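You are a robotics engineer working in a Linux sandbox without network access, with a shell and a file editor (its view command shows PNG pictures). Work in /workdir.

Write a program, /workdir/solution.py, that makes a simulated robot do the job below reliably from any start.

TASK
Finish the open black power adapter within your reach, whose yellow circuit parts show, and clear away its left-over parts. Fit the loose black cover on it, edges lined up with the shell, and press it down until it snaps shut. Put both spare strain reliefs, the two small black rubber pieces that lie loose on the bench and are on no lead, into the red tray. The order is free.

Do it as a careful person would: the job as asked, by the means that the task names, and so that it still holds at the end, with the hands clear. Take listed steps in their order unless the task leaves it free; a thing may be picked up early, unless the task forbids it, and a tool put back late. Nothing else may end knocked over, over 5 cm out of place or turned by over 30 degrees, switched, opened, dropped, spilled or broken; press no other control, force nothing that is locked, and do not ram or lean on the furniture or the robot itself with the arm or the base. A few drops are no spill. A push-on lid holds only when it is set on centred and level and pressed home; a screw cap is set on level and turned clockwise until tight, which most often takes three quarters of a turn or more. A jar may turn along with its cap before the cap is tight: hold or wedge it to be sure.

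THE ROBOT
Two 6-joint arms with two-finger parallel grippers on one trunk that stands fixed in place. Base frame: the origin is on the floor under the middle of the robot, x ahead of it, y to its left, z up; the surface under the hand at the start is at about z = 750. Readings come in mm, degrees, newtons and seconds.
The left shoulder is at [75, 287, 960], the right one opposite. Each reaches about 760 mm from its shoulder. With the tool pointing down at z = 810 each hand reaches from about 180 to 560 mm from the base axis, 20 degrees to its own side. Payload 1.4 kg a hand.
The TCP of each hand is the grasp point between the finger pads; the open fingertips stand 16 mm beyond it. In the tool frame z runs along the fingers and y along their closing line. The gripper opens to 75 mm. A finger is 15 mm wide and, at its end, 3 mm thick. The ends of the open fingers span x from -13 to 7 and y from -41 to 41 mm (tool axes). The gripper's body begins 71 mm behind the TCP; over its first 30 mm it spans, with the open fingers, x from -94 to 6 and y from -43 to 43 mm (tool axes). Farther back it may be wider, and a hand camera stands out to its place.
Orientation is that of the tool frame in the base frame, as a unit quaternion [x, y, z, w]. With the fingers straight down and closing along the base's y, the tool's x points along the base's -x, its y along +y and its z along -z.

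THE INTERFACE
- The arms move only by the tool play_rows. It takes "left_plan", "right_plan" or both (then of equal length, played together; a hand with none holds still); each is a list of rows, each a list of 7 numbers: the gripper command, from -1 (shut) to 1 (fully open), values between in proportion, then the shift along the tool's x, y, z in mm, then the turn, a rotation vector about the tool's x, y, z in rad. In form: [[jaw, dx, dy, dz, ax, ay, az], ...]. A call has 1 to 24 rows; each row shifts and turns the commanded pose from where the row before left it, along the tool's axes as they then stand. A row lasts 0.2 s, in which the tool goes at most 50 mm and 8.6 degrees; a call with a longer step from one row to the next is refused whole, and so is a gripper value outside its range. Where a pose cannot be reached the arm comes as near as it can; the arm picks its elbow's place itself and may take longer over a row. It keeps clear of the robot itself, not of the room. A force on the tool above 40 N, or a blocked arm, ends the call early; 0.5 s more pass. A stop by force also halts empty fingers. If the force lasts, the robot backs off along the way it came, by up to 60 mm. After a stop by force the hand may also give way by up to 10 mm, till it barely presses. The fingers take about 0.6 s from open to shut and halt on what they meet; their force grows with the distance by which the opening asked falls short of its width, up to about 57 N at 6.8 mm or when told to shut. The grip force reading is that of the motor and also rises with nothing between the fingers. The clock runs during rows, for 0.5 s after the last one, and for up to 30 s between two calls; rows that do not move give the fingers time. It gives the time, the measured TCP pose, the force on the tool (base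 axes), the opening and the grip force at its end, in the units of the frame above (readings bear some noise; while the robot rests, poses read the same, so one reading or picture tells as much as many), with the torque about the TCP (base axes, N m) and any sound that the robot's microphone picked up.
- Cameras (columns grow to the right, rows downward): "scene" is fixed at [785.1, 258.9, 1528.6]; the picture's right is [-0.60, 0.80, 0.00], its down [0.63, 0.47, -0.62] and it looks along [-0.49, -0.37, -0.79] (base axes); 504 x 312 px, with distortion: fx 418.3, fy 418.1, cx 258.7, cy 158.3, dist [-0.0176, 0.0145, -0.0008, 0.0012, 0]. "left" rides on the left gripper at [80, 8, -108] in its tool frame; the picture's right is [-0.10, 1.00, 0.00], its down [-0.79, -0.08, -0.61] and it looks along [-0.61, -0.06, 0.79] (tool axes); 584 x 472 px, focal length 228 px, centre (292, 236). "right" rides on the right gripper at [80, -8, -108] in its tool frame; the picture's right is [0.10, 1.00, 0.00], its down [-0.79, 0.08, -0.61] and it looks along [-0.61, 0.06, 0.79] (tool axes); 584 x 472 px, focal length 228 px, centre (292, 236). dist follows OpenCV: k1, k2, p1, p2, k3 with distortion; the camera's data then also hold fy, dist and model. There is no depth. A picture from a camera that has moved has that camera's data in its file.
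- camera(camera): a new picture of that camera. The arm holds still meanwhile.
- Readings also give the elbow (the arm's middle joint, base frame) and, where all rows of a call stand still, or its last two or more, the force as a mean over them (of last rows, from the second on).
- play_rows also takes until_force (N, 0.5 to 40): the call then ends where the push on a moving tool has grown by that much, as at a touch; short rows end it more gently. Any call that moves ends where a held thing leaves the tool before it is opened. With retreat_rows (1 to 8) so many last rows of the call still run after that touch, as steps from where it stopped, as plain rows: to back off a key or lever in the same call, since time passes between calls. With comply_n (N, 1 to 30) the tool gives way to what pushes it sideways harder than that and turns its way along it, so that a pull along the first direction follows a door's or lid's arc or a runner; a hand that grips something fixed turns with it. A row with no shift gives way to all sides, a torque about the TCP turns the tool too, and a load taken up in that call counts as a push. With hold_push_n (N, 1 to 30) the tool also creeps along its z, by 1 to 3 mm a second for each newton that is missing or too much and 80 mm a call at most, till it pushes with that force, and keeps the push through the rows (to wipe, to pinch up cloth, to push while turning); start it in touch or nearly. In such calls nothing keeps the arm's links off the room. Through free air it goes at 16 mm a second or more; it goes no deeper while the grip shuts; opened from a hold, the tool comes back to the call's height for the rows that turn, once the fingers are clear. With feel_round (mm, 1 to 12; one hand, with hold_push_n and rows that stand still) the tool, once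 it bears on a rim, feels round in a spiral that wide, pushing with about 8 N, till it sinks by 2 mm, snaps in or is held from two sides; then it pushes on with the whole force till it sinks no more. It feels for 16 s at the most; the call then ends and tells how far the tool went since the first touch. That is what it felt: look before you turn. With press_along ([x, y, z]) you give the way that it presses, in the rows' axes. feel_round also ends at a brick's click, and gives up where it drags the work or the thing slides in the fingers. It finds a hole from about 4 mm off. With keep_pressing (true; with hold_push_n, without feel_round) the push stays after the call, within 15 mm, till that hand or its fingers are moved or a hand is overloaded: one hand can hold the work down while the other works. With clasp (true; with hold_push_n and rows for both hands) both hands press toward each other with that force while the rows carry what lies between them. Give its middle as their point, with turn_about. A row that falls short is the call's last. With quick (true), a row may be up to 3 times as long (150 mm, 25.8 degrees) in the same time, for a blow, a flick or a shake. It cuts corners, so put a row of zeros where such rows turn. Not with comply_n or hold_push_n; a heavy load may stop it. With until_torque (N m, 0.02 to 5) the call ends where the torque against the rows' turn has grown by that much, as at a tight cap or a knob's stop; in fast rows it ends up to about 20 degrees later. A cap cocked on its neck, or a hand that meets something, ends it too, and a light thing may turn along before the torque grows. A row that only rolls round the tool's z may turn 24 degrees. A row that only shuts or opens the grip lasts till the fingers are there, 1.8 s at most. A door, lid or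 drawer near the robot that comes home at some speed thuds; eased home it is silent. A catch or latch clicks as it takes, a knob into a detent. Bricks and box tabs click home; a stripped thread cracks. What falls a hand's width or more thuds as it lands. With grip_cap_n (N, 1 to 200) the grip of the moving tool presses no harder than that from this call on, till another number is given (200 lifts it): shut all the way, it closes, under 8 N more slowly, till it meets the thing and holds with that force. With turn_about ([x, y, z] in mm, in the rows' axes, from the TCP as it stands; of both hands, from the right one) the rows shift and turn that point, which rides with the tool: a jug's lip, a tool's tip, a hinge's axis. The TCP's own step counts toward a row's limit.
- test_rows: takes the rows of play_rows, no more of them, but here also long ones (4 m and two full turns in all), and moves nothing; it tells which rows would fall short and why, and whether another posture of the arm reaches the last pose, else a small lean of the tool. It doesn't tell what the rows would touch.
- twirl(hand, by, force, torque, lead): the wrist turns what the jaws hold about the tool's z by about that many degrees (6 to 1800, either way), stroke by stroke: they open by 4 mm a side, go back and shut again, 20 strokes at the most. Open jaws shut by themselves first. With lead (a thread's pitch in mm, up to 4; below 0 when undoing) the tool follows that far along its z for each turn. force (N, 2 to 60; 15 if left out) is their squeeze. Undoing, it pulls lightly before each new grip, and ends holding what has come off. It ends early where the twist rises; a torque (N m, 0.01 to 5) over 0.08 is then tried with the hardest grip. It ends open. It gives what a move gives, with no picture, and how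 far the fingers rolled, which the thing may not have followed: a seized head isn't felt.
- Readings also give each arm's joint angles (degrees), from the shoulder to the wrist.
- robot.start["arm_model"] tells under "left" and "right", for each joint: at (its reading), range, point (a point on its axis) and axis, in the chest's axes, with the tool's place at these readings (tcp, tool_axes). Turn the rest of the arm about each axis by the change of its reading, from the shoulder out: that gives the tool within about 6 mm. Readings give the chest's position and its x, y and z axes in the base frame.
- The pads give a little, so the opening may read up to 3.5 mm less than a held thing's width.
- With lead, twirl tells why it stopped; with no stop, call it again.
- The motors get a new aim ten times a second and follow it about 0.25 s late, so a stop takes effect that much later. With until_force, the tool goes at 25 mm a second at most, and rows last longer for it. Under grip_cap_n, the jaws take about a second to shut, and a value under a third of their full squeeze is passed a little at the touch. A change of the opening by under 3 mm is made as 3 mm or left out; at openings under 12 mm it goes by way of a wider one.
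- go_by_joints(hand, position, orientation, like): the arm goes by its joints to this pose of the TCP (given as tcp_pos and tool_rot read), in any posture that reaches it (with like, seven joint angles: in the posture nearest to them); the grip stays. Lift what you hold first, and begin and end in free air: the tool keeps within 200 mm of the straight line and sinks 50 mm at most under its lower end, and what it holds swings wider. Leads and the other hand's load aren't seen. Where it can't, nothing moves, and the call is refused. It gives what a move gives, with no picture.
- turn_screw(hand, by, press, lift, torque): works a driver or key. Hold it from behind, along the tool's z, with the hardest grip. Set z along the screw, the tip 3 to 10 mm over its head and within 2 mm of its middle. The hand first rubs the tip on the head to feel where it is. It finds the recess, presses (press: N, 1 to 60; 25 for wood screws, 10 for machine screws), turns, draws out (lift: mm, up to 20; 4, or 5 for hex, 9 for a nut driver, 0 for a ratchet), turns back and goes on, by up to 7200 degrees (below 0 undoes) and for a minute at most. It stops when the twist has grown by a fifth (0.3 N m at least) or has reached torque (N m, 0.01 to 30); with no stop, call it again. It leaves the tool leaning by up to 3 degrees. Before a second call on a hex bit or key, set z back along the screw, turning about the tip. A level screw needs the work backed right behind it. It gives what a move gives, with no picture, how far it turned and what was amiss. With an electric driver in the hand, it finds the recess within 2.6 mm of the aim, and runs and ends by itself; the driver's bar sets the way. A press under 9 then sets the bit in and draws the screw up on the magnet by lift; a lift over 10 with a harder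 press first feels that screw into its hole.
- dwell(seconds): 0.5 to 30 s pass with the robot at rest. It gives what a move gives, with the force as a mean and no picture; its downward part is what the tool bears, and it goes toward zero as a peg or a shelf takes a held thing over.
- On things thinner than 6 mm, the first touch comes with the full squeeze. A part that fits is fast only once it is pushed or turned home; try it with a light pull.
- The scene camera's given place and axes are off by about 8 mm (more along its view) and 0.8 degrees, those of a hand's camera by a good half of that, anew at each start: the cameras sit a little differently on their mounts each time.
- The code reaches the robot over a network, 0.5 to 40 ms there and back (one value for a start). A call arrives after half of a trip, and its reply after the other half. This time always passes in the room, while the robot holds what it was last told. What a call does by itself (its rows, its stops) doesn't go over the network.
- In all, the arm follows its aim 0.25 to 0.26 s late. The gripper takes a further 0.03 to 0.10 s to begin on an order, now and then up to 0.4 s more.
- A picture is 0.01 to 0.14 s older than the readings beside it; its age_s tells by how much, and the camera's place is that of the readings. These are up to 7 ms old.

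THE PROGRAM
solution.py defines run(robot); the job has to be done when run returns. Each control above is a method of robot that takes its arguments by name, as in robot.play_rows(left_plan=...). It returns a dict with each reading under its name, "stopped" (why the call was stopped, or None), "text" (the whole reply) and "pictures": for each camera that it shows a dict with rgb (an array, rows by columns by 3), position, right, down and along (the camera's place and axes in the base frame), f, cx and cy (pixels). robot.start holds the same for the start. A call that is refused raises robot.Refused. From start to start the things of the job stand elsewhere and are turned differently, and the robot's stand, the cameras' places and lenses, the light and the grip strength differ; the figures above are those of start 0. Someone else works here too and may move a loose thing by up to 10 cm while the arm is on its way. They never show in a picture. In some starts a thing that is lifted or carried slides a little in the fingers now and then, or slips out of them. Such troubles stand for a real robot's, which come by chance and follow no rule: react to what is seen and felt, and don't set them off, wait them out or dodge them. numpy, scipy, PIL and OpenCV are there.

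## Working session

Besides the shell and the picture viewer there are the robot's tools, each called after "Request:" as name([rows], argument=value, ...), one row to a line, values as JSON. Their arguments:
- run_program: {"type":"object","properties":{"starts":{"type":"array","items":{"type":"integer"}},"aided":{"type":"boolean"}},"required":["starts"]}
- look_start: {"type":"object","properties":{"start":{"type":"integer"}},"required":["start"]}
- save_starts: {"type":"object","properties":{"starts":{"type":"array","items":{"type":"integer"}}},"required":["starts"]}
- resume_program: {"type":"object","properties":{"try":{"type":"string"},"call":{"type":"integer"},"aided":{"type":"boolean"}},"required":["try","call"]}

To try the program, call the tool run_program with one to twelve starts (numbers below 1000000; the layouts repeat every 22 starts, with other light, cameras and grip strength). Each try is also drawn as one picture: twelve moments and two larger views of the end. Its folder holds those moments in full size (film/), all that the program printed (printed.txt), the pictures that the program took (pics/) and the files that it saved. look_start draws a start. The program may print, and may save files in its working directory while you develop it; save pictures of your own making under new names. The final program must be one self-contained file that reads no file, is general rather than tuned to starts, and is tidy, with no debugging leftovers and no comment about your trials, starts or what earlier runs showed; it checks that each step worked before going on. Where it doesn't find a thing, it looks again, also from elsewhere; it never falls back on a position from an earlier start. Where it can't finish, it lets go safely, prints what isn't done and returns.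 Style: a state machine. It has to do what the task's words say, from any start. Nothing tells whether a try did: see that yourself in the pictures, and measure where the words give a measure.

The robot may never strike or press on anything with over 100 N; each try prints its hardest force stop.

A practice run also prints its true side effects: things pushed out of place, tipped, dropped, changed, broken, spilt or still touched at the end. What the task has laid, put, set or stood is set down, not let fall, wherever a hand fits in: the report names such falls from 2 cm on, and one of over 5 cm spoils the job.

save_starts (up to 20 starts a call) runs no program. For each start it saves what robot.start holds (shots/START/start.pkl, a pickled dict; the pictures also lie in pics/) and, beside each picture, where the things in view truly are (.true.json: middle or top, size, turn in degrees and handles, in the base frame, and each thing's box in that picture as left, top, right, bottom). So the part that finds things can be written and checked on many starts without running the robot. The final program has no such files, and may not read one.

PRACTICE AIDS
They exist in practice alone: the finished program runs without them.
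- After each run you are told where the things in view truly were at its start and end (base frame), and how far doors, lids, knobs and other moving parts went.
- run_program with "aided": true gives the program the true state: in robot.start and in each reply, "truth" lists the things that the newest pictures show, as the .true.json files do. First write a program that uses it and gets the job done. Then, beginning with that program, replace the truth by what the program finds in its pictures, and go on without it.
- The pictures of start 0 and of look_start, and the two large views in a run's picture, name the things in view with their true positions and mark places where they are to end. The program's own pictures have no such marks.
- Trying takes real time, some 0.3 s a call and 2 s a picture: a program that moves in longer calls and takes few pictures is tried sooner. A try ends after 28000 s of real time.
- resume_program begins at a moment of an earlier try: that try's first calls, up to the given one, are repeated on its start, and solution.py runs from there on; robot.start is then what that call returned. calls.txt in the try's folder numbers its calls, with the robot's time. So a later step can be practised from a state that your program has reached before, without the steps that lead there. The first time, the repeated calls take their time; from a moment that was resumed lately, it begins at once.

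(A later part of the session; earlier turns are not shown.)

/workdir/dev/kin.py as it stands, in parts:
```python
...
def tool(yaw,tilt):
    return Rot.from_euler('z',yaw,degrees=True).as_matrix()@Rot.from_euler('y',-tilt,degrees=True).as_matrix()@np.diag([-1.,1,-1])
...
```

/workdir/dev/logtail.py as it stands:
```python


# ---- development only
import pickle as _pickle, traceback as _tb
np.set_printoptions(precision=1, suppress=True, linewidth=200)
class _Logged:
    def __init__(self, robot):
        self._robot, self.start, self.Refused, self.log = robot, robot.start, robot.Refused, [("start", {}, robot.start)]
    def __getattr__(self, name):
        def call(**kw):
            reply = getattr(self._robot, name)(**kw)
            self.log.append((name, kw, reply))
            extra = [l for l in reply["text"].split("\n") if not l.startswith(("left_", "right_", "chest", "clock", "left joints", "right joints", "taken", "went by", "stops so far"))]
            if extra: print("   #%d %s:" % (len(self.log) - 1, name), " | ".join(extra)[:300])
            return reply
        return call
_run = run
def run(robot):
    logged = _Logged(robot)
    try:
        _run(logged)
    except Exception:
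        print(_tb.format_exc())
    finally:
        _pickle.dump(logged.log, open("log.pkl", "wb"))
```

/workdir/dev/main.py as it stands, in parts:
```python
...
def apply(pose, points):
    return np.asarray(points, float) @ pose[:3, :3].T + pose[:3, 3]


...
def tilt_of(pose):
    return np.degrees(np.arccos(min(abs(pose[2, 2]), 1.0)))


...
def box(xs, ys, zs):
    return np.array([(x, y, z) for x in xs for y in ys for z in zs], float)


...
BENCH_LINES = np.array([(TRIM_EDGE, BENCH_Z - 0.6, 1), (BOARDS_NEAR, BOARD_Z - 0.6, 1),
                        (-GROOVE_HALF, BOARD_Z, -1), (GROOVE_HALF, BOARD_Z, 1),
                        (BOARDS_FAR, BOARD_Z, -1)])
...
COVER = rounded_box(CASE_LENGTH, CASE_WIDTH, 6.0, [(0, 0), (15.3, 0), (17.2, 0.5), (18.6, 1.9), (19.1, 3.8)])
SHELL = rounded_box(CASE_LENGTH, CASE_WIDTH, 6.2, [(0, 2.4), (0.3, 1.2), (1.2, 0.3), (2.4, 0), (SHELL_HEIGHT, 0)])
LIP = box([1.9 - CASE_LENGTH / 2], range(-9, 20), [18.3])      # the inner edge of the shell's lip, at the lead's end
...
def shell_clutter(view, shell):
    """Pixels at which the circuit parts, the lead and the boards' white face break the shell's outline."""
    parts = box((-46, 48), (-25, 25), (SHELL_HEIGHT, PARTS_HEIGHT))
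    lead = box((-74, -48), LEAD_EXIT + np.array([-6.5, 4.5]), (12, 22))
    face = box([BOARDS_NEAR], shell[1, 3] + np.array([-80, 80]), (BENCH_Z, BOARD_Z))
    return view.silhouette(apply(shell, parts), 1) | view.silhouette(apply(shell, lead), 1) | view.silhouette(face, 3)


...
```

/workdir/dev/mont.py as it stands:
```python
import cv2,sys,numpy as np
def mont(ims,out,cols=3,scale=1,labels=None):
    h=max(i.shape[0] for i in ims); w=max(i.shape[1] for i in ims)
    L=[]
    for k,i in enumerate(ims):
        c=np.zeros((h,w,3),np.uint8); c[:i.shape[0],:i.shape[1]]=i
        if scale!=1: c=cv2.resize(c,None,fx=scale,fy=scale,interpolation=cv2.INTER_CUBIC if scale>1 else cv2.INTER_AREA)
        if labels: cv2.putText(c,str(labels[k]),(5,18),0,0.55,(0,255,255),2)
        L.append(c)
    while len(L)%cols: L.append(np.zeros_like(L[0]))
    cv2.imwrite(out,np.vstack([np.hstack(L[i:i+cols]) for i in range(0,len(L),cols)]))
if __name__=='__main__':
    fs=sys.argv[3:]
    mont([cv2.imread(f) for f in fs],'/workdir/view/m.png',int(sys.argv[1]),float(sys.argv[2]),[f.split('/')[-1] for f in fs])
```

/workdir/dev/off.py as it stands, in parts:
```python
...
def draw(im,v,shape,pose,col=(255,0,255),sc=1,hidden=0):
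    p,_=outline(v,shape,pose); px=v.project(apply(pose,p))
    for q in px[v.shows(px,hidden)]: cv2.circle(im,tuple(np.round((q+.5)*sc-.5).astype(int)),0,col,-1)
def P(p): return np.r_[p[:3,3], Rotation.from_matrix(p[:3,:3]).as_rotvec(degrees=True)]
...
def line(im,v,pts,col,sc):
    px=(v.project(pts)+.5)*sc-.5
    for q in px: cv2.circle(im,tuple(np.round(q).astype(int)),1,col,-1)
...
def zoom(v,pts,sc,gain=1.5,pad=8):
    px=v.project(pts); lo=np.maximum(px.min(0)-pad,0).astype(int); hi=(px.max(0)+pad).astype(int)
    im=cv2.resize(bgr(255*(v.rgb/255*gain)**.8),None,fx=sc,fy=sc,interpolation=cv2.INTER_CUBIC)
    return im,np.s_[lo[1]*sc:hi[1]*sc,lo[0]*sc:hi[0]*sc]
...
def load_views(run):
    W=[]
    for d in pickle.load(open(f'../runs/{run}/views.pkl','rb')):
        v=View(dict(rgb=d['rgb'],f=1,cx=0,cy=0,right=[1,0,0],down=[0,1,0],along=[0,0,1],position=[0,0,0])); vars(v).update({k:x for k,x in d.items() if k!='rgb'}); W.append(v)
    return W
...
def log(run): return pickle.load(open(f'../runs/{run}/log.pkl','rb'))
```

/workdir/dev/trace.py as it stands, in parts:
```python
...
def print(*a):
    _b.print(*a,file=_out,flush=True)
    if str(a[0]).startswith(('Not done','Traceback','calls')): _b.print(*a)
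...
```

View /workdir/view/m.png

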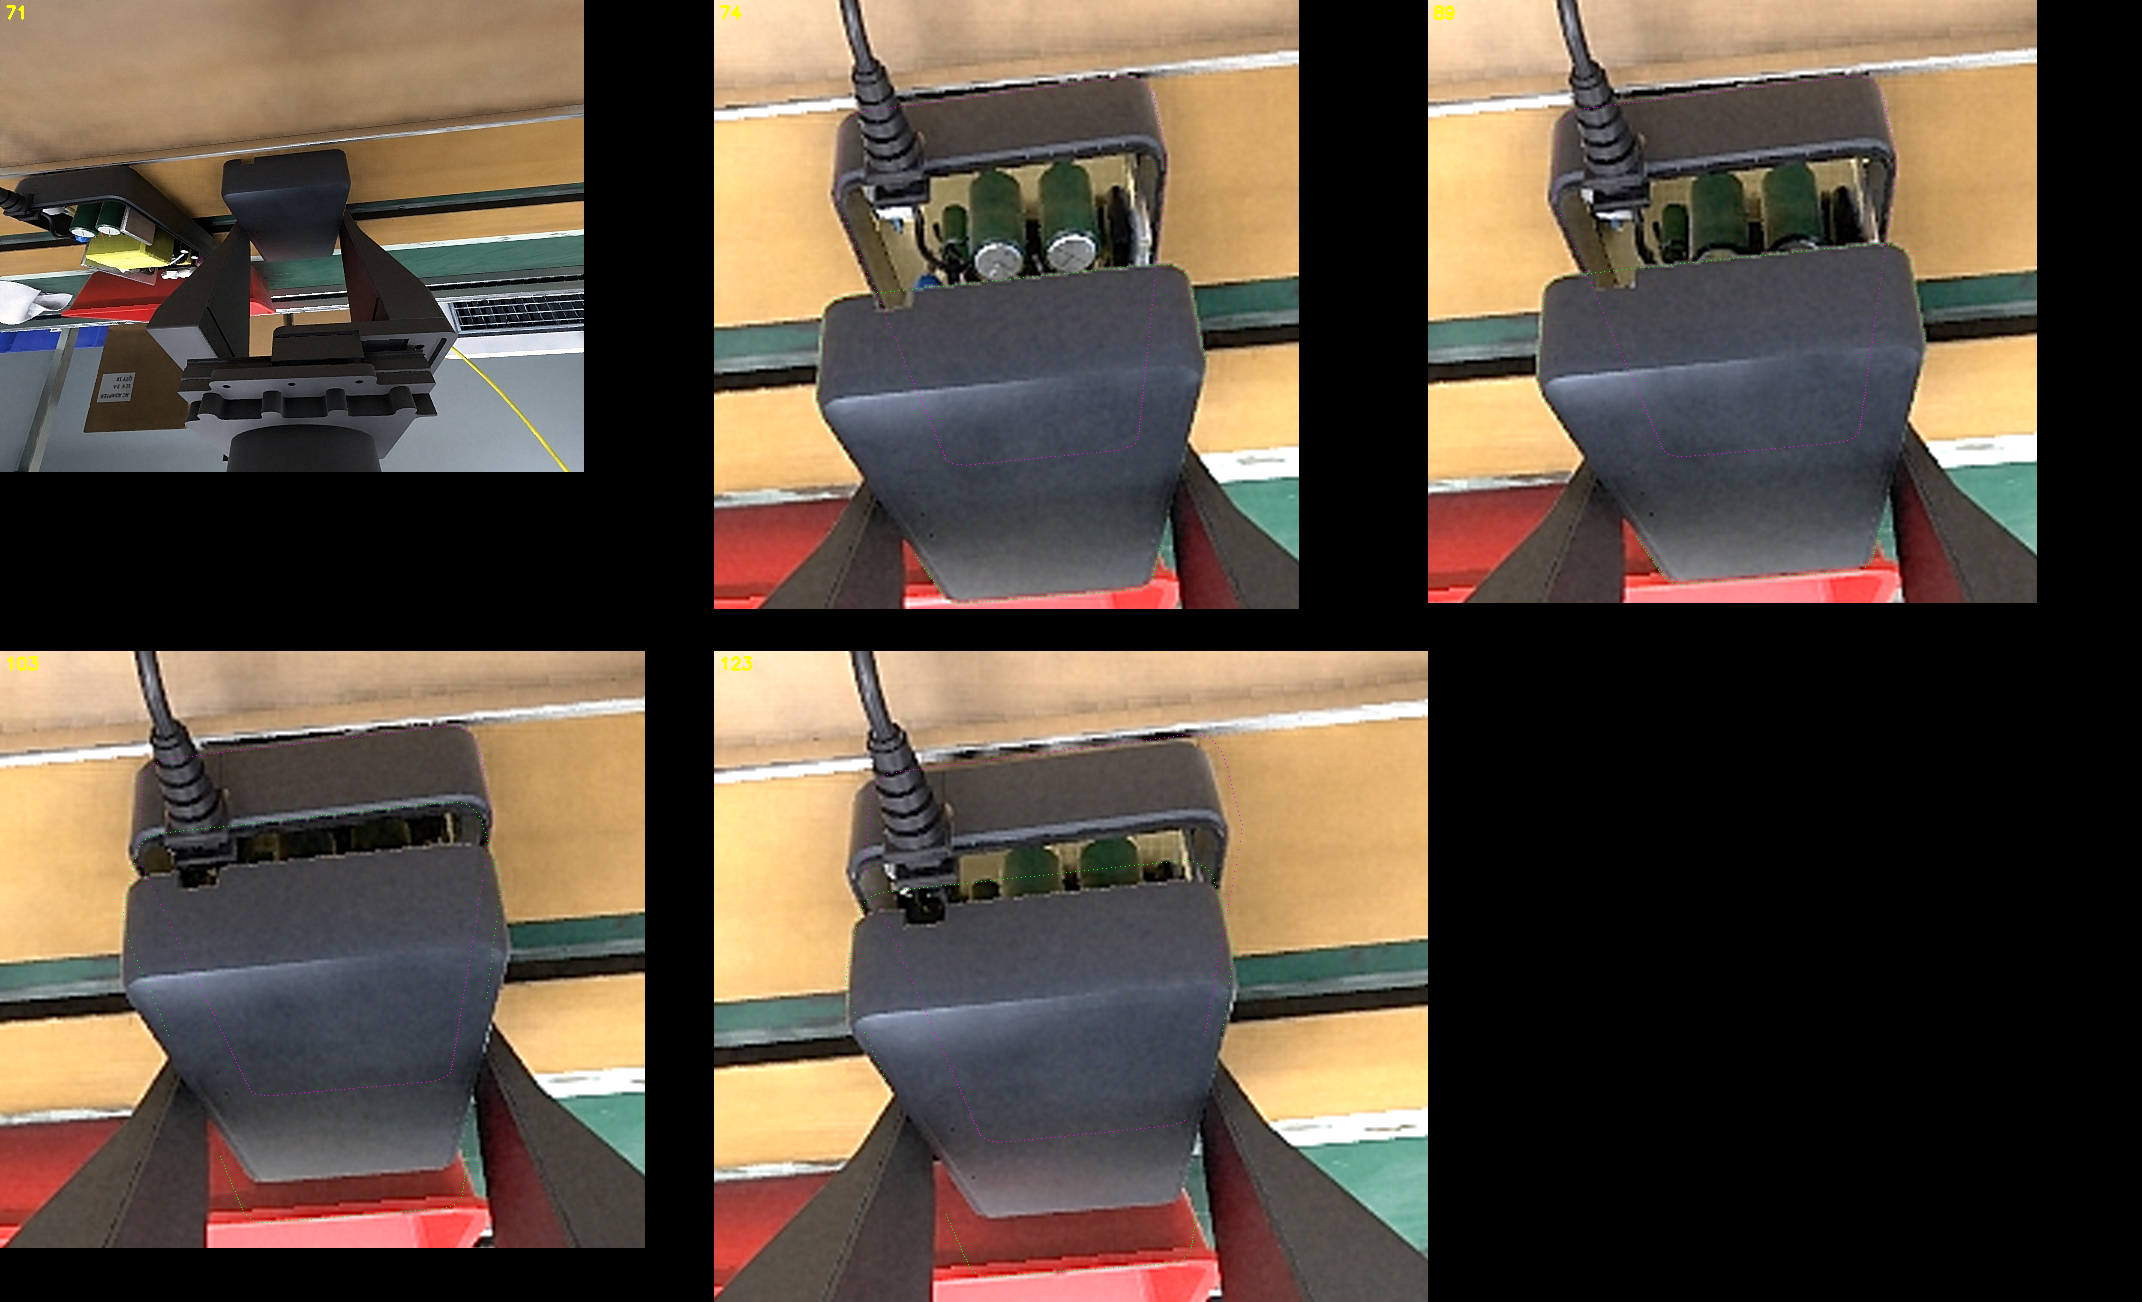

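```bash
cd /workdir/dev; cat > t41.py <<'E'
from off import *
run=sys.argv[1]; calls=list(map(int,sys.argv[2:])); L=log(run); ims=[];lab=[]
W=[v for v in load_views(run) if calls[0]<=v.call<=calls[1] and hasattr(v,'shell') and v.shell is not None]
for v in W[:6]:
    print(v.call,'lean %.0f'%tilt_of(v.tool),P(v.shell)[[0,1,5]],P(v.tool)[:3])
    im,sl=zoom(v,apply(v.shell,box((-60,-20),(-33,33),(0,30))),4,1.6,2)
    if hasattr(v,'held'): draw(im,v,COVER,v.tool@v.held,(0,255,0),4)
    draw(im,v,SHELL,v.shell,(255,0,255),4,shell_clutter(v,v.shell)); line(im,v,apply(v.shell,LIP[::2]),(255,255,0),4)
    for x,z,s in BENCH_LINES: line(im,v,box([x],range(-200,200,6),[z]),(0,0,255),4)
    ims.append(im[sl]); lab.append(v.call)
mont(ims,'../view/m.png',3,0.75,lab)
E
python3 t41.py 041_start1 17 85
```

```text
17 lean 21 [-16.  -52.1   2.2] [-58.8 -45.7 849.9]
19 lean 21 [-15.9 -53.3   2.2] [-58.  -46.8 815.2]
26 lean 21 [-19.2 -55.    2.5] [-56.9 -48.3 796. ]
35 lean 21 [-15.6 -54.4   2. ] [-58.5 -50.4 795.1]
48 lean 22 [-19.2 -54.2   2.4] [-55.7 -49.3 794.2]
52 lean 21 [-19.  -52.1   2.2] [-59.8 -48.3 813.5]
```

```bash
cd /workdir; ls; wc -l src/*.py; cat dev/build.sh; ls runs | tail -8
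```

```text
__pycache__
dev
pics
runs
shots
solution.py
src
start0
view
  167 src/a_base.py
  357 src/b_vision.py
  287 src/c_arm.py
  105 src/d_things.py
  155 src/e_reliefs.py
  373 src/f_job.py
 1444 total
#!/bin/bash
# build.sh [tail file]
cd /workdir
cat src/[a-h]_*.py > dev/main.py
if [ -n "$1" ]; then cat dev/main.py dev/$1 dev/logtail.py > solution.py; else cp dev/main.py solution.py; fi
python3 -m py_compile solution.py && wc -l solution.py
036_start0
037_start0
038_start0
039_start0
039_start1
040_start0
041_start0
041_start1
```

```bash
cd /workdir; cat src/a_base.py src/b_vision.py
```

```text
"""Close the open power adapter and put both spare strain reliefs into the red tray.

All geometry is reckoned in the bench frame: x runs across the bench, away from
the robot, from the middle of the groove; y runs along the bench, from straight
ahead of the robot; z is the height over the floor. Lengths are in mm and angles in degrees.

The arms' readings are some way off the truth, so every picture is first placed
by the bench's long edges, and the fingertips in it tell where the hand is.
"""
from collections import Counter

import cv2
import numpy as np
from numpy.linalg import inv, norm
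from scipy.spatial.transform import Rotation


# ---------------------------------------------------------------- geometry

def frame(rotation, position):
    pose = np.eye(4)
    pose[:3, :3] = rotation
    pose[:3, 3] = position
    return pose


def turn(rotvec):
    return Rotation.from_rotvec(rotvec, degrees=True).as_matrix()


def flat(x, y, z, yaw):
    """A level pose."""
    return frame(turn([0, 0, yaw]), [x, y, z])


def apply(pose, points):
    return np.asarray(points, float) @ pose[:3, :3].T + pose[:3, 3]


def nudged(pose, step):
    """The pose shifted by step[:3] and turned about its origin by step[3:]."""
    return frame(turn(step[3:]) @ pose[:3, :3], pose[:3, 3] + step[:3])


def raised(pose, height):
    return frame(pose[:3, :3], pose[:3, 3] + [0, 0, height])


def backed(pose, distance):
    """A tool pose drawn back along the fingers."""
    return frame(pose[:3, :3], pose[:3, 3] - distance * pose[:3, 2])


def between(a, b):
    """The step that nudges pose a into pose b."""
    rotation = Rotation.from_matrix(b[:3, :3] @ a[:3, :3].T)
    return np.r_[b[:3, 3] - a[:3, 3], rotation.as_rotvec(degrees=True)]


def yaw_of(pose):
    return np.degrees(np.arctan2(pose[1, 0], pose[0, 0]))


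def tilt_of(pose):
    return np.degrees(np.arccos(min(abs(pose[2, 2]), 1.0)))


def wrapped(angle, period=360):
    return (angle + period / 2) % period - period / 2


def pointing(yaw, lean=0.0, roll=0.0):
    """Tool axes: fingers down, the camera looking toward yaw, the tips leant that way."""
    return turn([0, 0, yaw]) @ turn([roll, 0, 0]) @ turn([0, -lean, 0]) @ np.diag([-1.0, 1, -1])


def rounded_box(length, width, radius, rings):
    """Points of a box with round corners; rings are (height, inset) pairs."""
    points = []
    for height, inset in rings:
        for quarter, (sx, sy) in enumerate(((1, 1), (-1, 1), (-1, -1), (1, -1))):
            angle = np.linspace(0, np.pi / 2, 7) + quarter * np.pi / 2
            points.append(np.c_[sx * (length / 2 - radius) + (radius - inset) * np.cos(angle),
                                sy * (width / 2 - radius) + (radius - inset) * np.sin(angle),
                                np.full(7, height)])
    return np.vstack(points)


def box(xs, ys, zs):
    return np.array([(x, y, z) for x in xs for y in ys for z in zs], float)


# ------------------------------------------------------------ known shapes

BENCH_Z, BOARD_Z, GROOVE_Z = 750.0, 756.0, 749.0
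BENCH_EDGE, TRIM_EDGE, BOARDS_NEAR, GROOVE_HALF, BOARDS_FAR = -200.0, -170.5, -66.0, 13.2, 74.2
# The long edges of the wood: x, z and the side on which the wood lies.
BENCH_LINES = np.array([(TRIM_EDGE, BENCH_Z - 0.6, 1), (BOARDS_NEAR, BOARD_Z - 0.6, 1),
                        (-GROOVE_HALF, BOARD_Z, -1), (GROOVE_HALF, BOARD_Z, 1),
                        (BOARDS_FAR, BOARD_Z, -1)])

BOARD_COLOUR = np.array([190.0, 143, 82])

CASE_LENGTH, CASE_WIDTH = 104.0, 58.0
COVER_HEIGHT, SHELL_HEIGHT, PARTS_HEIGHT = 19.0, 17.0, 33.0
SHUT_HEIGHT, LOOSE_HEIGHT = 18.3, 22.0      # of the cover's edge over the shell's foot
COVER = rounded_box(CASE_LENGTH, CASE_WIDTH, 6.0, [(0, 0), (15.3, 0), (17.2, 0.5), (18.6, 1.9), (19.1, 3.8)])
SHELL = rounded_box(CASE_LENGTH, CASE_WIDTH, 6.2, [(0, 2.4), (0.3, 1.2), (1.2, 0.3), (2.4, 0), (SHELL_HEIGHT, 0)])
LIP = box([1.9 - CASE_LENGTH / 2], range(-9, 20), [18.3])      # the inner edge of the shell's lip, at the lead's end
OPEN_ADAPTER = rounded_box(CASE_LENGTH, CASE_WIDTH, 6, [(0, 0), (PARTS_HEIGHT, 0)])

TRANSFORMER, LEAD_EXIT = (-8.0, 2.0), -17.0      # in the shell, whose x points away from the lead

TRAY_RIM_Z, TRAY_FLOOR_Z = 800.0, 752.5
TRAY = rounded_box(208, 158, 14, [(0, 16), (47, 8), (47, 0), (50, 0)])
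TRAY_FLOOR = np.array([88.0, 63])      # half its length and width

# A strain relief about its middle, lying on its side; x points to its thin end.
RELIEF = np.array([(x, radius * np.cos(angle), radius * np.sin(angle) - 0.1 * x)
                   for x, radius in ((-10.3, 5.0), (-5.5, 5.0), (10.3, 2.3))
                   for angle in np.radians(range(0, 360, 20))])
RELIEF_HEIGHT = 4.0

FULL_OPENING, TIP_Z = 75.0, 16.0


def tip_at(place, lean, aside=0.0):
    """The tool pose whose fingers lean along a place's x, their lowest corners level with it and to either side."""
    return place @ frame(pointing(0, lean), [0, aside, 0]) @ flat(-6, 0, -TIP_Z, 0)


def fingertip(opening, side):
    """The last 14 mm of a finger, in the tool frame."""
    return np.vstack([box((6, -4.6 - 0.8 * back), side * (opening / 2 + np.array([0, 2.6 + 0.18 * back])),
                          [TIP_Z - back]) for back in (0, 14)])


def hand_parts(opening):
    """Convex parts that together enclose the hand, in the tool frame."""
    parts = [box((8, -94), (-opening / 2 - 30, opening / 2 + 30), (-66, -140)),
             box((8, -94), (-50, 50), (-68, -140))]
    for side in (1, -1):
        root = box((6, -75), side * (opening / 2 + np.array([0, 28])), [-66])
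        parts.append(np.vstack([fingertip(opening, side), root]))
    return parts


def hand_points(opening):
    """Points on the fingers, on their way shut, on the hand's body and on its camera, in the tool frame."""
    points = [box((8, -45, -94), (-45, 0, 45), [-68]), box((60, 80, 105), (-25, 0, 25), [-92])]
    for back in (0, 3, 6, 12, 20, 30, 45, 62):
        halves = np.linspace(2, opening / 2 + 2.6 + 0.25 * back, 5)
        points.append(box(np.linspace(6, -4.6 - 0.8 * back, 5), np.r_[halves, -halves], [TIP_Z - back]))
    return np.vstack(points)


def surface_height(x):
    x = np.asarray(x, float)
    height = np.where((x > BOARDS_NEAR) & (x < BOARDS_FAR), BOARD_Z, BENCH_Z)
    return np.where(abs(x) < GROOVE_HALF, GROOVE_Z, height)



def ground_under(case):
    """The height at which a case lies on the bench."""
    return surface_height(case[0, 3] + np.linspace(-30, 30, 7)).max()

# ---------------------------------------------------------------- pictures

def sample(image, pixels):
    pixels = np.asarray(pixels, np.float32)
    grid = pixels.reshape(-1, pixels.shape[-2], 2)
    values = cv2.remap(image, grid[..., 0], grid[..., 1], cv2.INTER_LINEAR, borderMode=cv2.BORDER_REPLICATE)
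    return values.reshape(pixels.shape[:-1] + image.shape[2:])


def disk(size):
    return cv2.getStructuringElement(cv2.MORPH_ELLIPSE, (size, size))


def grown(mask, margin):
    return cv2.dilate(mask.astype(np.uint8), disk(2 * margin + 1)) > 0


def opened(mask, size):
    return cv2.morphologyEx(mask.astype(np.uint8), cv2.MORPH_OPEN, disk(size)) > 0


def closed(mask, size):
    return cv2.morphologyEx(mask.astype(np.uint8), cv2.MORPH_CLOSE, disk(size)) > 0


def ramp(value, low, high):
    return np.clip((value - low) / (high - low), 0, 1)


def woodiness(rgb):
    r, g, b = np.moveaxis(rgb, -1, 0) + 1
    hue = (g - b) / np.maximum(r - b, 1)
    return ramp((r - b) / (r + b), 0.06, 0.14) * ramp(hue, 0.2, 0.3) * ramp(hue, 0.95, 0.85) * ramp(r, 50, 70)


def redness(rgb):
    r, g, b = np.moveaxis(rgb, -1, 0)
    return ramp((r - np.maximum(1.3 * g, b)) / (r + 20), 0.15, 0.35)


class View:
    """A picture, the pose of its camera, and the pixels that the hand hides."""

    def __init__(self, picture):
        self.rgb = picture["rgb"].astype(np.float32)
        r, g, b = np.moveaxis(self.rgb, -1, 0)
        self.warmth = r - b
        # Low on black things alone, also where they shine.
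        self.lightness = 0.65 * (r + np.maximum(r - b, 0) + np.maximum(2 * g - r - b, 0))
        self.focal = picture["f"]
        self.centre = np.array([picture["cx"], picture["cy"]]) - 0.5
        axes = np.array([picture["right"], picture["down"], picture["along"]], float).T
        self.pose = frame(Rotation.from_matrix(axes).as_matrix(), picture["position"])
        self.hidden = np.zeros(r.shape, np.uint8)
        self.near_tray = grown(opened(redness(self.rgb) > 0.5, 7), 7)
        self.gain = np.ones(3, np.float32)
        self.placed = False

    @property
    def middle(self):
        """The y along the bench about which the camera sees it."""
        eye, axis = self.pose[:3, 3], self.pose[:3, 2]
        return np.clip(eye[1] + axis[1] * (eye[2] - BOARD_Z) / max(-axis[2], 0.5), -150, 150)

    def balance(self):
        """Find the gains that give the boards their usual colour."""
        spots = box((-55, -40, -25, 25, 45, 65), self.middle + np.arange(-300, 300, 10), [BOARD_Z])
        pixels = self.project(spots)
        colours = sample(self.rgb, pixels)[self.shows(pixels)]
        colours = colours[woodiness(colours) > 0.5]
        if len(colours) > 20:
            self.gain = np.float32(BOARD_COLOUR / np.median(colours, axis=0))

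    def project(self, points, pose=None):
        pose = self.pose if pose is None else pose
        local = (points - pose[:3, 3]) @ pose[:3, :3]
        return self.focal * local[..., :2] / np.maximum(local[..., 2:], 1.0) + self.centre

    def rays(self, pixels):
        return np.c_[(pixels - self.centre) / self.focal, np.ones(len(pixels))] @ self.pose[:3, :3].T

    def silhouette(self, points, margin=0):
        """Mask of a convex thing, grown by margin pixels."""
        mask = np.zeros_like(self.hidden)
        pixels = np.clip(self.project(points), -5000, 5000)
        cv2.fillConvexPoly(mask, cv2.convexHull(np.round(pixels).astype(np.int32)), 1)
        return cv2.dilate(mask, disk(2 * margin + 1)) if margin else mask

    def shows(self, pixels, also_hidden=0):
        rows, columns = self.hidden.shape
        u, v = np.moveaxis(np.round(np.clip(pixels, -9, 9999)).astype(int), -1, 0)
        inside = (u > 2) & (u < columns - 3) & (v > 2) & (v < rows - 3)
        hidden = self.hidden | also_hidden
        return inside & (hidden[np.clip(v, 0, rows - 1), np.clip(u, 0, columns - 1)] == 0)

    def downward_pixels(self):
        """A thin grid of the free pixels that look down, and their rays."""
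        rows, columns = self.hidden.shape
        pixels = np.mgrid[6:columns:7, 6:rows:6].reshape(2, -1).T
        rays = self.rays(pixels)
        keep = self.shows(pixels, self.near_tray) & (rays[:, 2] < -0.3 * norm(rays, axis=1))
        return pixels[keep], rays[keep]


class TopView:
    """A picture redrawn on a level plane, one pixel a mm; rows run along x."""

    def __init__(self, view, height, xs=(-220, 220), ys=(-400, 330)):
        self.origin, self.height, self.eye = np.array([xs[0], ys[0]]), height, view.pose[:3, 3]
        self.x, self.y = np.mgrid[xs[0]:xs[1], ys[0]:ys[1]]
        points = np.dstack([self.x, self.y, np.full(self.x.shape, height)])
        self.pixels = view.project(points)
        self.distance = norm(points - self.eye, axis=2)
        self.valid = view.shows(self.pixels) & (self.eye[2] - height > 0.3 * self.distance)
        self.rgb = sample(view.rgb, self.pixels) * view.gain

    def at_height(self, points, height):
        """Where the lines of sight through these points come to that height."""
        return self.eye + (points - self.eye) * (height - self.eye[2]) / (points[..., 2:] - self.eye[2])

    def behind(self, image, points):
        """The values of an image of this plane where these points show in it."""
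        return sample(np.float32(image), (self.at_height(points, self.height)[..., :2] - self.origin)[..., ::-1])

    def blobs(self, mask):
        """The points (x, y) of each connected part of the mask, the largest first."""
        count, labels = cv2.connectedComponents((mask & self.valid).astype(np.uint8))
        cells = np.argwhere(labels)
        owner = labels[cells[:, 0], cells[:, 1]]
        return sorted((cells[owner == k] + self.origin for k in range(1, count)), key=len, reverse=True)


# ----------------------------------------------------------- model fitting

GLOW = 0.2      # pixels by which a bright ground eats into a dark thing


def search(score, spread, rounds=10, count=250):
    """The step, of about that spread, with the highest score (cross-entropy method)."""
    random = np.random.default_rng(0)
    spread = np.asarray(spread, float)
    mean, shape = np.zeros(len(spread)), np.eye(len(spread))
    for _ in range(rounds):
        trials = random.multivariate_normal(mean, shape, count)
        best = trials[np.argsort(-score(trials * spread))[:count // 10]]
        shape = 0.7 * (best - mean).T @ (best - mean) / len(best) + 0.15 * shape
        mean = best.mean(axis=0)
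    return mean * spread


def robust_fit(residuals, step, spread, scale):
    """Gauss-Newton on residuals in pixels, with a prior of that spread about zero."""
    free = np.flatnonzero(spread)
    prior = (1.5 / np.asarray(spread, float)[free]) ** 2
    step = np.array(step, float)
    for _ in range(4):
        error = residuals(step)
        slope = np.stack([residuals(step + 1e-3 * np.eye(len(step))[k]) - error for k in free], axis=1) / 1e-3
        weighted = slope.T / (1 + (error / scale) ** 2) ** 2
        step[free] -= np.linalg.solve(weighted @ slope + np.diag(prior), weighted @ error + prior * step[free])
    return step


def steepest_rise(image, pixels, normals, reach):
    """Where the image rises most along each normal, and by how much."""
    if not len(pixels):
        return pixels, np.zeros(0)
    offsets = np.arange(-reach - 1.5, reach + 1.6, 0.5)
    lines = pixels[:, None] + offsets[:, None] * normals[:, None]
    across = (normals[:, ::-1] * [-1, 1])[:, None]
    profile = sum(sample(image, lines + k * across) for k in (-1, 0, 1)) / 3
    rise, offsets = profile[:, 4:] - profile[:, :-4], offsets[3:-3]
    peak = np.argmax(rise[:, 1:-1] * (1 - 0.3 * (offsets / reach) ** 2), axis=1)
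    before, top, after = (rise[np.arange(len(peak)), peak + k] for k in range(3))
    shift = offsets[peak] + 0.5 * np.clip(0.5 * (before - after) / np.minimum(before - 2 * top + after, -1e-6), -1, 1)
    return pixels + shift[:, None] * normals, top


def outline(view, shape, pose, spacing=1.5):
    """Points of a convex shape that lie on its outline in the view, and the outward normals."""
    pixels = view.project(apply(pose, shape))
    first = cv2.convexHull(pixels.astype(np.float32), returnPoints=False)[:, 0]
    second = np.roll(first, -1)
    sides = pixels[second] - pixels[first]
    ends = np.r_[0, np.cumsum(norm(sides, axis=1))]
    places = np.linspace(0, ends[-1], int(np.clip(ends[-1] / spacing, 3, 400)), endpoint=False)
    side = np.searchsorted(ends, places, "right") - 1
    length = np.diff(ends)[side, None]
    share = (places - ends[side])[:, None] / length
    normals = sides[side, ::-1] * [1, -1] / length
    normals *= np.sign(np.sum(normals * (pixels[first[side]] - pixels.mean(axis=0))))
    return shape[first[side]] * (1 - share) + shape[second[side]] * share, normals


def align_outline(view, image, points, normals, pose, spread):
    """Coarse: the pose near the given one at which the image is brighter just outside the outline."""
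    soft = cv2.GaussianBlur(image, (0, 0), 1.2)
    arms = points @ pose[:3, :3].T

    def contrast(steps):
        pixels = view.project(arms @ turn(steps[:, 3:]).transpose(0, 2, 1) + pose[:3, 3] + steps[:, None, :3])
        rise = sample(soft, pixels + 2 * normals) - sample(soft, pixels - 2 * normals)
        return np.clip(rise, -30, 70).mean(axis=1)

    return nudged(pose, search(contrast, spread))


def line_normals(view, points, along, toward):
    """The pixels of points on lines that run along one direction, and their normals toward another."""
    pixels = view.project(points)
    normals = (view.project(points + along) - pixels)[:, ::-1] * [-1, 1]
    normals /= norm(normals, axis=1)[:, None] + 1e-9
    return pixels, normals * np.sign(np.sum(normals * (view.project(points + toward) - pixels), axis=1))[:, None]


def fit_shape(view, shape, pose, spread, coarse=None, hidden=0, image=None, inner=None):
    """Fit a dark convex thing by its outline, and by inner edges (points and normals) if there are any.

    Gives its pose and the share of its visible outline that lies on an edge.
    """
    image = view.lightness if image is None else image

    def visible_outline(at):
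        points, normals = outline(view, shape, at)
        seen = view.shows(view.project(apply(at, points)), hidden)
        if inner is None:
            return points[seen], normals[seen]
        return np.vstack([points[seen], inner[0]]), np.vstack([normals[seen], inner[1]])

    if len(visible_outline(pose)[0]) < 12:
        return pose, 0.0
    if coarse is not None:
        pose = align_outline(view, image, *visible_outline(pose), pose, coarse)
    step = np.zeros(6)
    for reach in (4, 2.5, 2):
        points, normals = visible_outline(nudged(pose, step))
        edges, rise = steepest_rise(image, view.project(apply(nudged(pose, step), points)), normals, reach)
        clear = rise > 18
        if clear.sum() < 12:
            return pose, 0.0

        def residuals(trial):
            pixels = view.project(apply(nudged(pose, trial), points[clear]))
            return np.sum((pixels - edges[clear]) * normals[clear], axis=1) - GLOW

        step = robust_fit(residuals, step, spread, reach / 2.5)
    return nudged(pose, step), np.sum(abs(residuals(step)) < 1) / len(points)


# --------------------------------------------------------------- the bench

def wood_layout(x):
    """Weights for where the bench shows wood and where it does not."""
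    return 1.0 * ((x > TRIM_EDGE) & (x < BOARDS_FAR)) - 2.5 * (abs(x) < GROOVE_HALF)


def bench_match(view, yaw):
    """How well the wood in a view fits a bench turned by yaw, and that bench's distance."""
    pixels, rays = view.downward_pixels()
    spots = view.pose[:2, 3] + rays[:, :2] * (BOARD_Z - view.pose[2, 3]) / rays[:, 2:]
    votes = (woodiness(view.rgb[pixels[:, 1], pixels[:, 0]]) - 0.4) * (norm(spots, axis=1) < 800)
    bins = np.arange(-800, 801, 4)
    profile = np.histogram(spots @ turn([0, 0, yaw])[:2, 0], bins, weights=votes)[0]
    match = np.correlate(profile, wood_layout(np.arange(-200, 201, 4)), "same")
    return match.max(), bins[match.argmax()] + 2


def find_bench(scene, hand_views):
    """The bench frame in the base frame, roughly, from pictures placed in the base frame."""
    yaw = max(np.arange(-70, 70, 1.0), key=lambda angle: bench_match(scene, angle)[0])
    distance = np.median([bench_match(view, yaw)[1] for view in [scene] + hand_views])
    return flat(distance / np.cos(np.radians(yaw)), 0, 0, yaw)


def align_bench(view, tool, mount, spread):
    """Coarse: the tool pose near the given one at which the wood lies where it should."""
    view.pose = tool @ mount
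    pixels, rays = view.downward_pixels()
    votes = woodiness(view.rgb[pixels[:, 1], pixels[:, 0]]) - 0.4
    lever = view.pose[:3, 3] - tool[:3, 3]

    def agreement(steps):
        turns = turn(steps[:, 3:])
        eyes = tool[:3, 3] + steps[:, :3] + turns @ lever
        x = eyes[:, :1] + (BOARD_Z - 2 - eyes[:, 2:]) * (turns[:, 0] @ rays.T) / (turns[:, 2] @ rays.T)
        return wood_layout(x) @ votes - np.sum((steps / np.maximum(spread, 1e-9)) ** 2, axis=1)

    return nudged(tool, search(agreement, spread, rounds=12))


def bench_edges(view, reach):
    """Edge points for the bench's lines: line numbers, model points, pixels, normals; and how many were tried."""
    along = view.middle + 120 * np.sinh(np.linspace(-2, 2, 160))
    lines = np.repeat(np.arange(len(BENCH_LINES)), len(along))
    x, z, side = BENCH_LINES[lines].T
    points = np.c_[x, np.tile(along, len(BENCH_LINES)), z]
    pixels, normals = line_normals(view, points, [0, 1, 0], side[:, None] * [1, 0, 0])
    seen = view.shows(pixels, view.near_tray) & (apply(inv(view.pose), points)[:, 2] > 20)
    # The boards' near edge is marked by their white face, which shows from the front alone.
    seen &= (x != BOARDS_NEAR) | (view.pose[0, 3] < BOARDS_NEAR - 30)
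    edges, rise = steepest_rise(view.warmth, pixels[seen], normals[seen], reach)
    clear = rise > 12
    return lines[seen][clear], points[seen][clear], edges[clear], normals[seen][clear], seen.sum()


def fit_bench(view, tool, mount, spread):
    """Fit the tool pose to the bench's edges; gives it and the share of them that agree."""
    step = np.zeros(6)
    for reach in (7, 4, 2, 2):
        view.pose = nudged(tool, step) @ mount
        lines, points, edges, normals, tried = bench_edges(view, reach)
        if len(lines) < 30:
            return tool, 0.0

        def residuals(trial):
            return np.sum((view.project(points, nudged(tool, trial) @ mount) - edges) * normals, axis=1)

        step = robust_fit(residuals, step, spread, reach / 2.5)
    agreeing = np.bincount(lines[abs(residuals(step)) < 0.8], minlength=len(BENCH_LINES))
    return nudged(tool, step), agreeing.sum() / tried if np.sum(agreeing >= 8) >= 3 else 0.0


def scene_view(picture, bench):
    """A picture of the fixed camera, placed by the bench's edges."""
    view = View(picture)
    lens = np.array([[picture["f"], 0, view.centre[0]], [0, picture["fy"], view.centre[1]], [0, 0, 1]])
    view = View({**picture, "rgb": cv2.undistort(picture["rgb"], lens, np.asarray(picture["dist"], float))})
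    spread, fixed = np.array([14, 0, 4, 0.5, 0.5, 0.8]), np.eye(4)
    view.pose = fit_bench(view, align_bench(view, inv(bench) @ view.pose, fixed, spread), fixed, spread)[0]
    view.balance()
    return view


def fit_mount(views, mount, opening):
    """The camera's true pose on the hand, from the fingertips in pictures at that opening."""
    view = views[0]
    # The fingers stay dark in all the pictures while what lies behind them changes.
    image = np.max([other.lightness for other in views], axis=0)
    kept, view.pose = view.pose, mount
    tips = [outline(view, fingertip(opening, side), np.eye(4), 1.0) for side in (1, -1)]
    points, normals = (np.vstack(part) for part in zip(*tips))
    points, normals = points[points[:, 2] > 4], normals[points[:, 2] > 4]
    spread = np.array([5, 5, 7, 0, 0, 0])
    step = between(np.eye(4), align_outline(view, image, points, normals, np.eye(4), spread))
    for reach in (3, 2):
        edges, rise = steepest_rise(image, view.project(points + step[:3]), normals, reach)

        def residuals(trial):
            return np.sum((view.project(points + trial[:3]) - edges) * normals, axis=1) * (rise > 25)

        step = robust_fit(residuals, step, spread, reach / 2.5)
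    good = (abs(residuals(step)) < 1) & (rise > 25)
    view.pose = kept
    support = min(good[points[:, 1] > 0].mean(), good[points[:, 1] < 0].mean())
    return frame(mount[:3, :3], mount[:3, 3] - step[:3]), support
```

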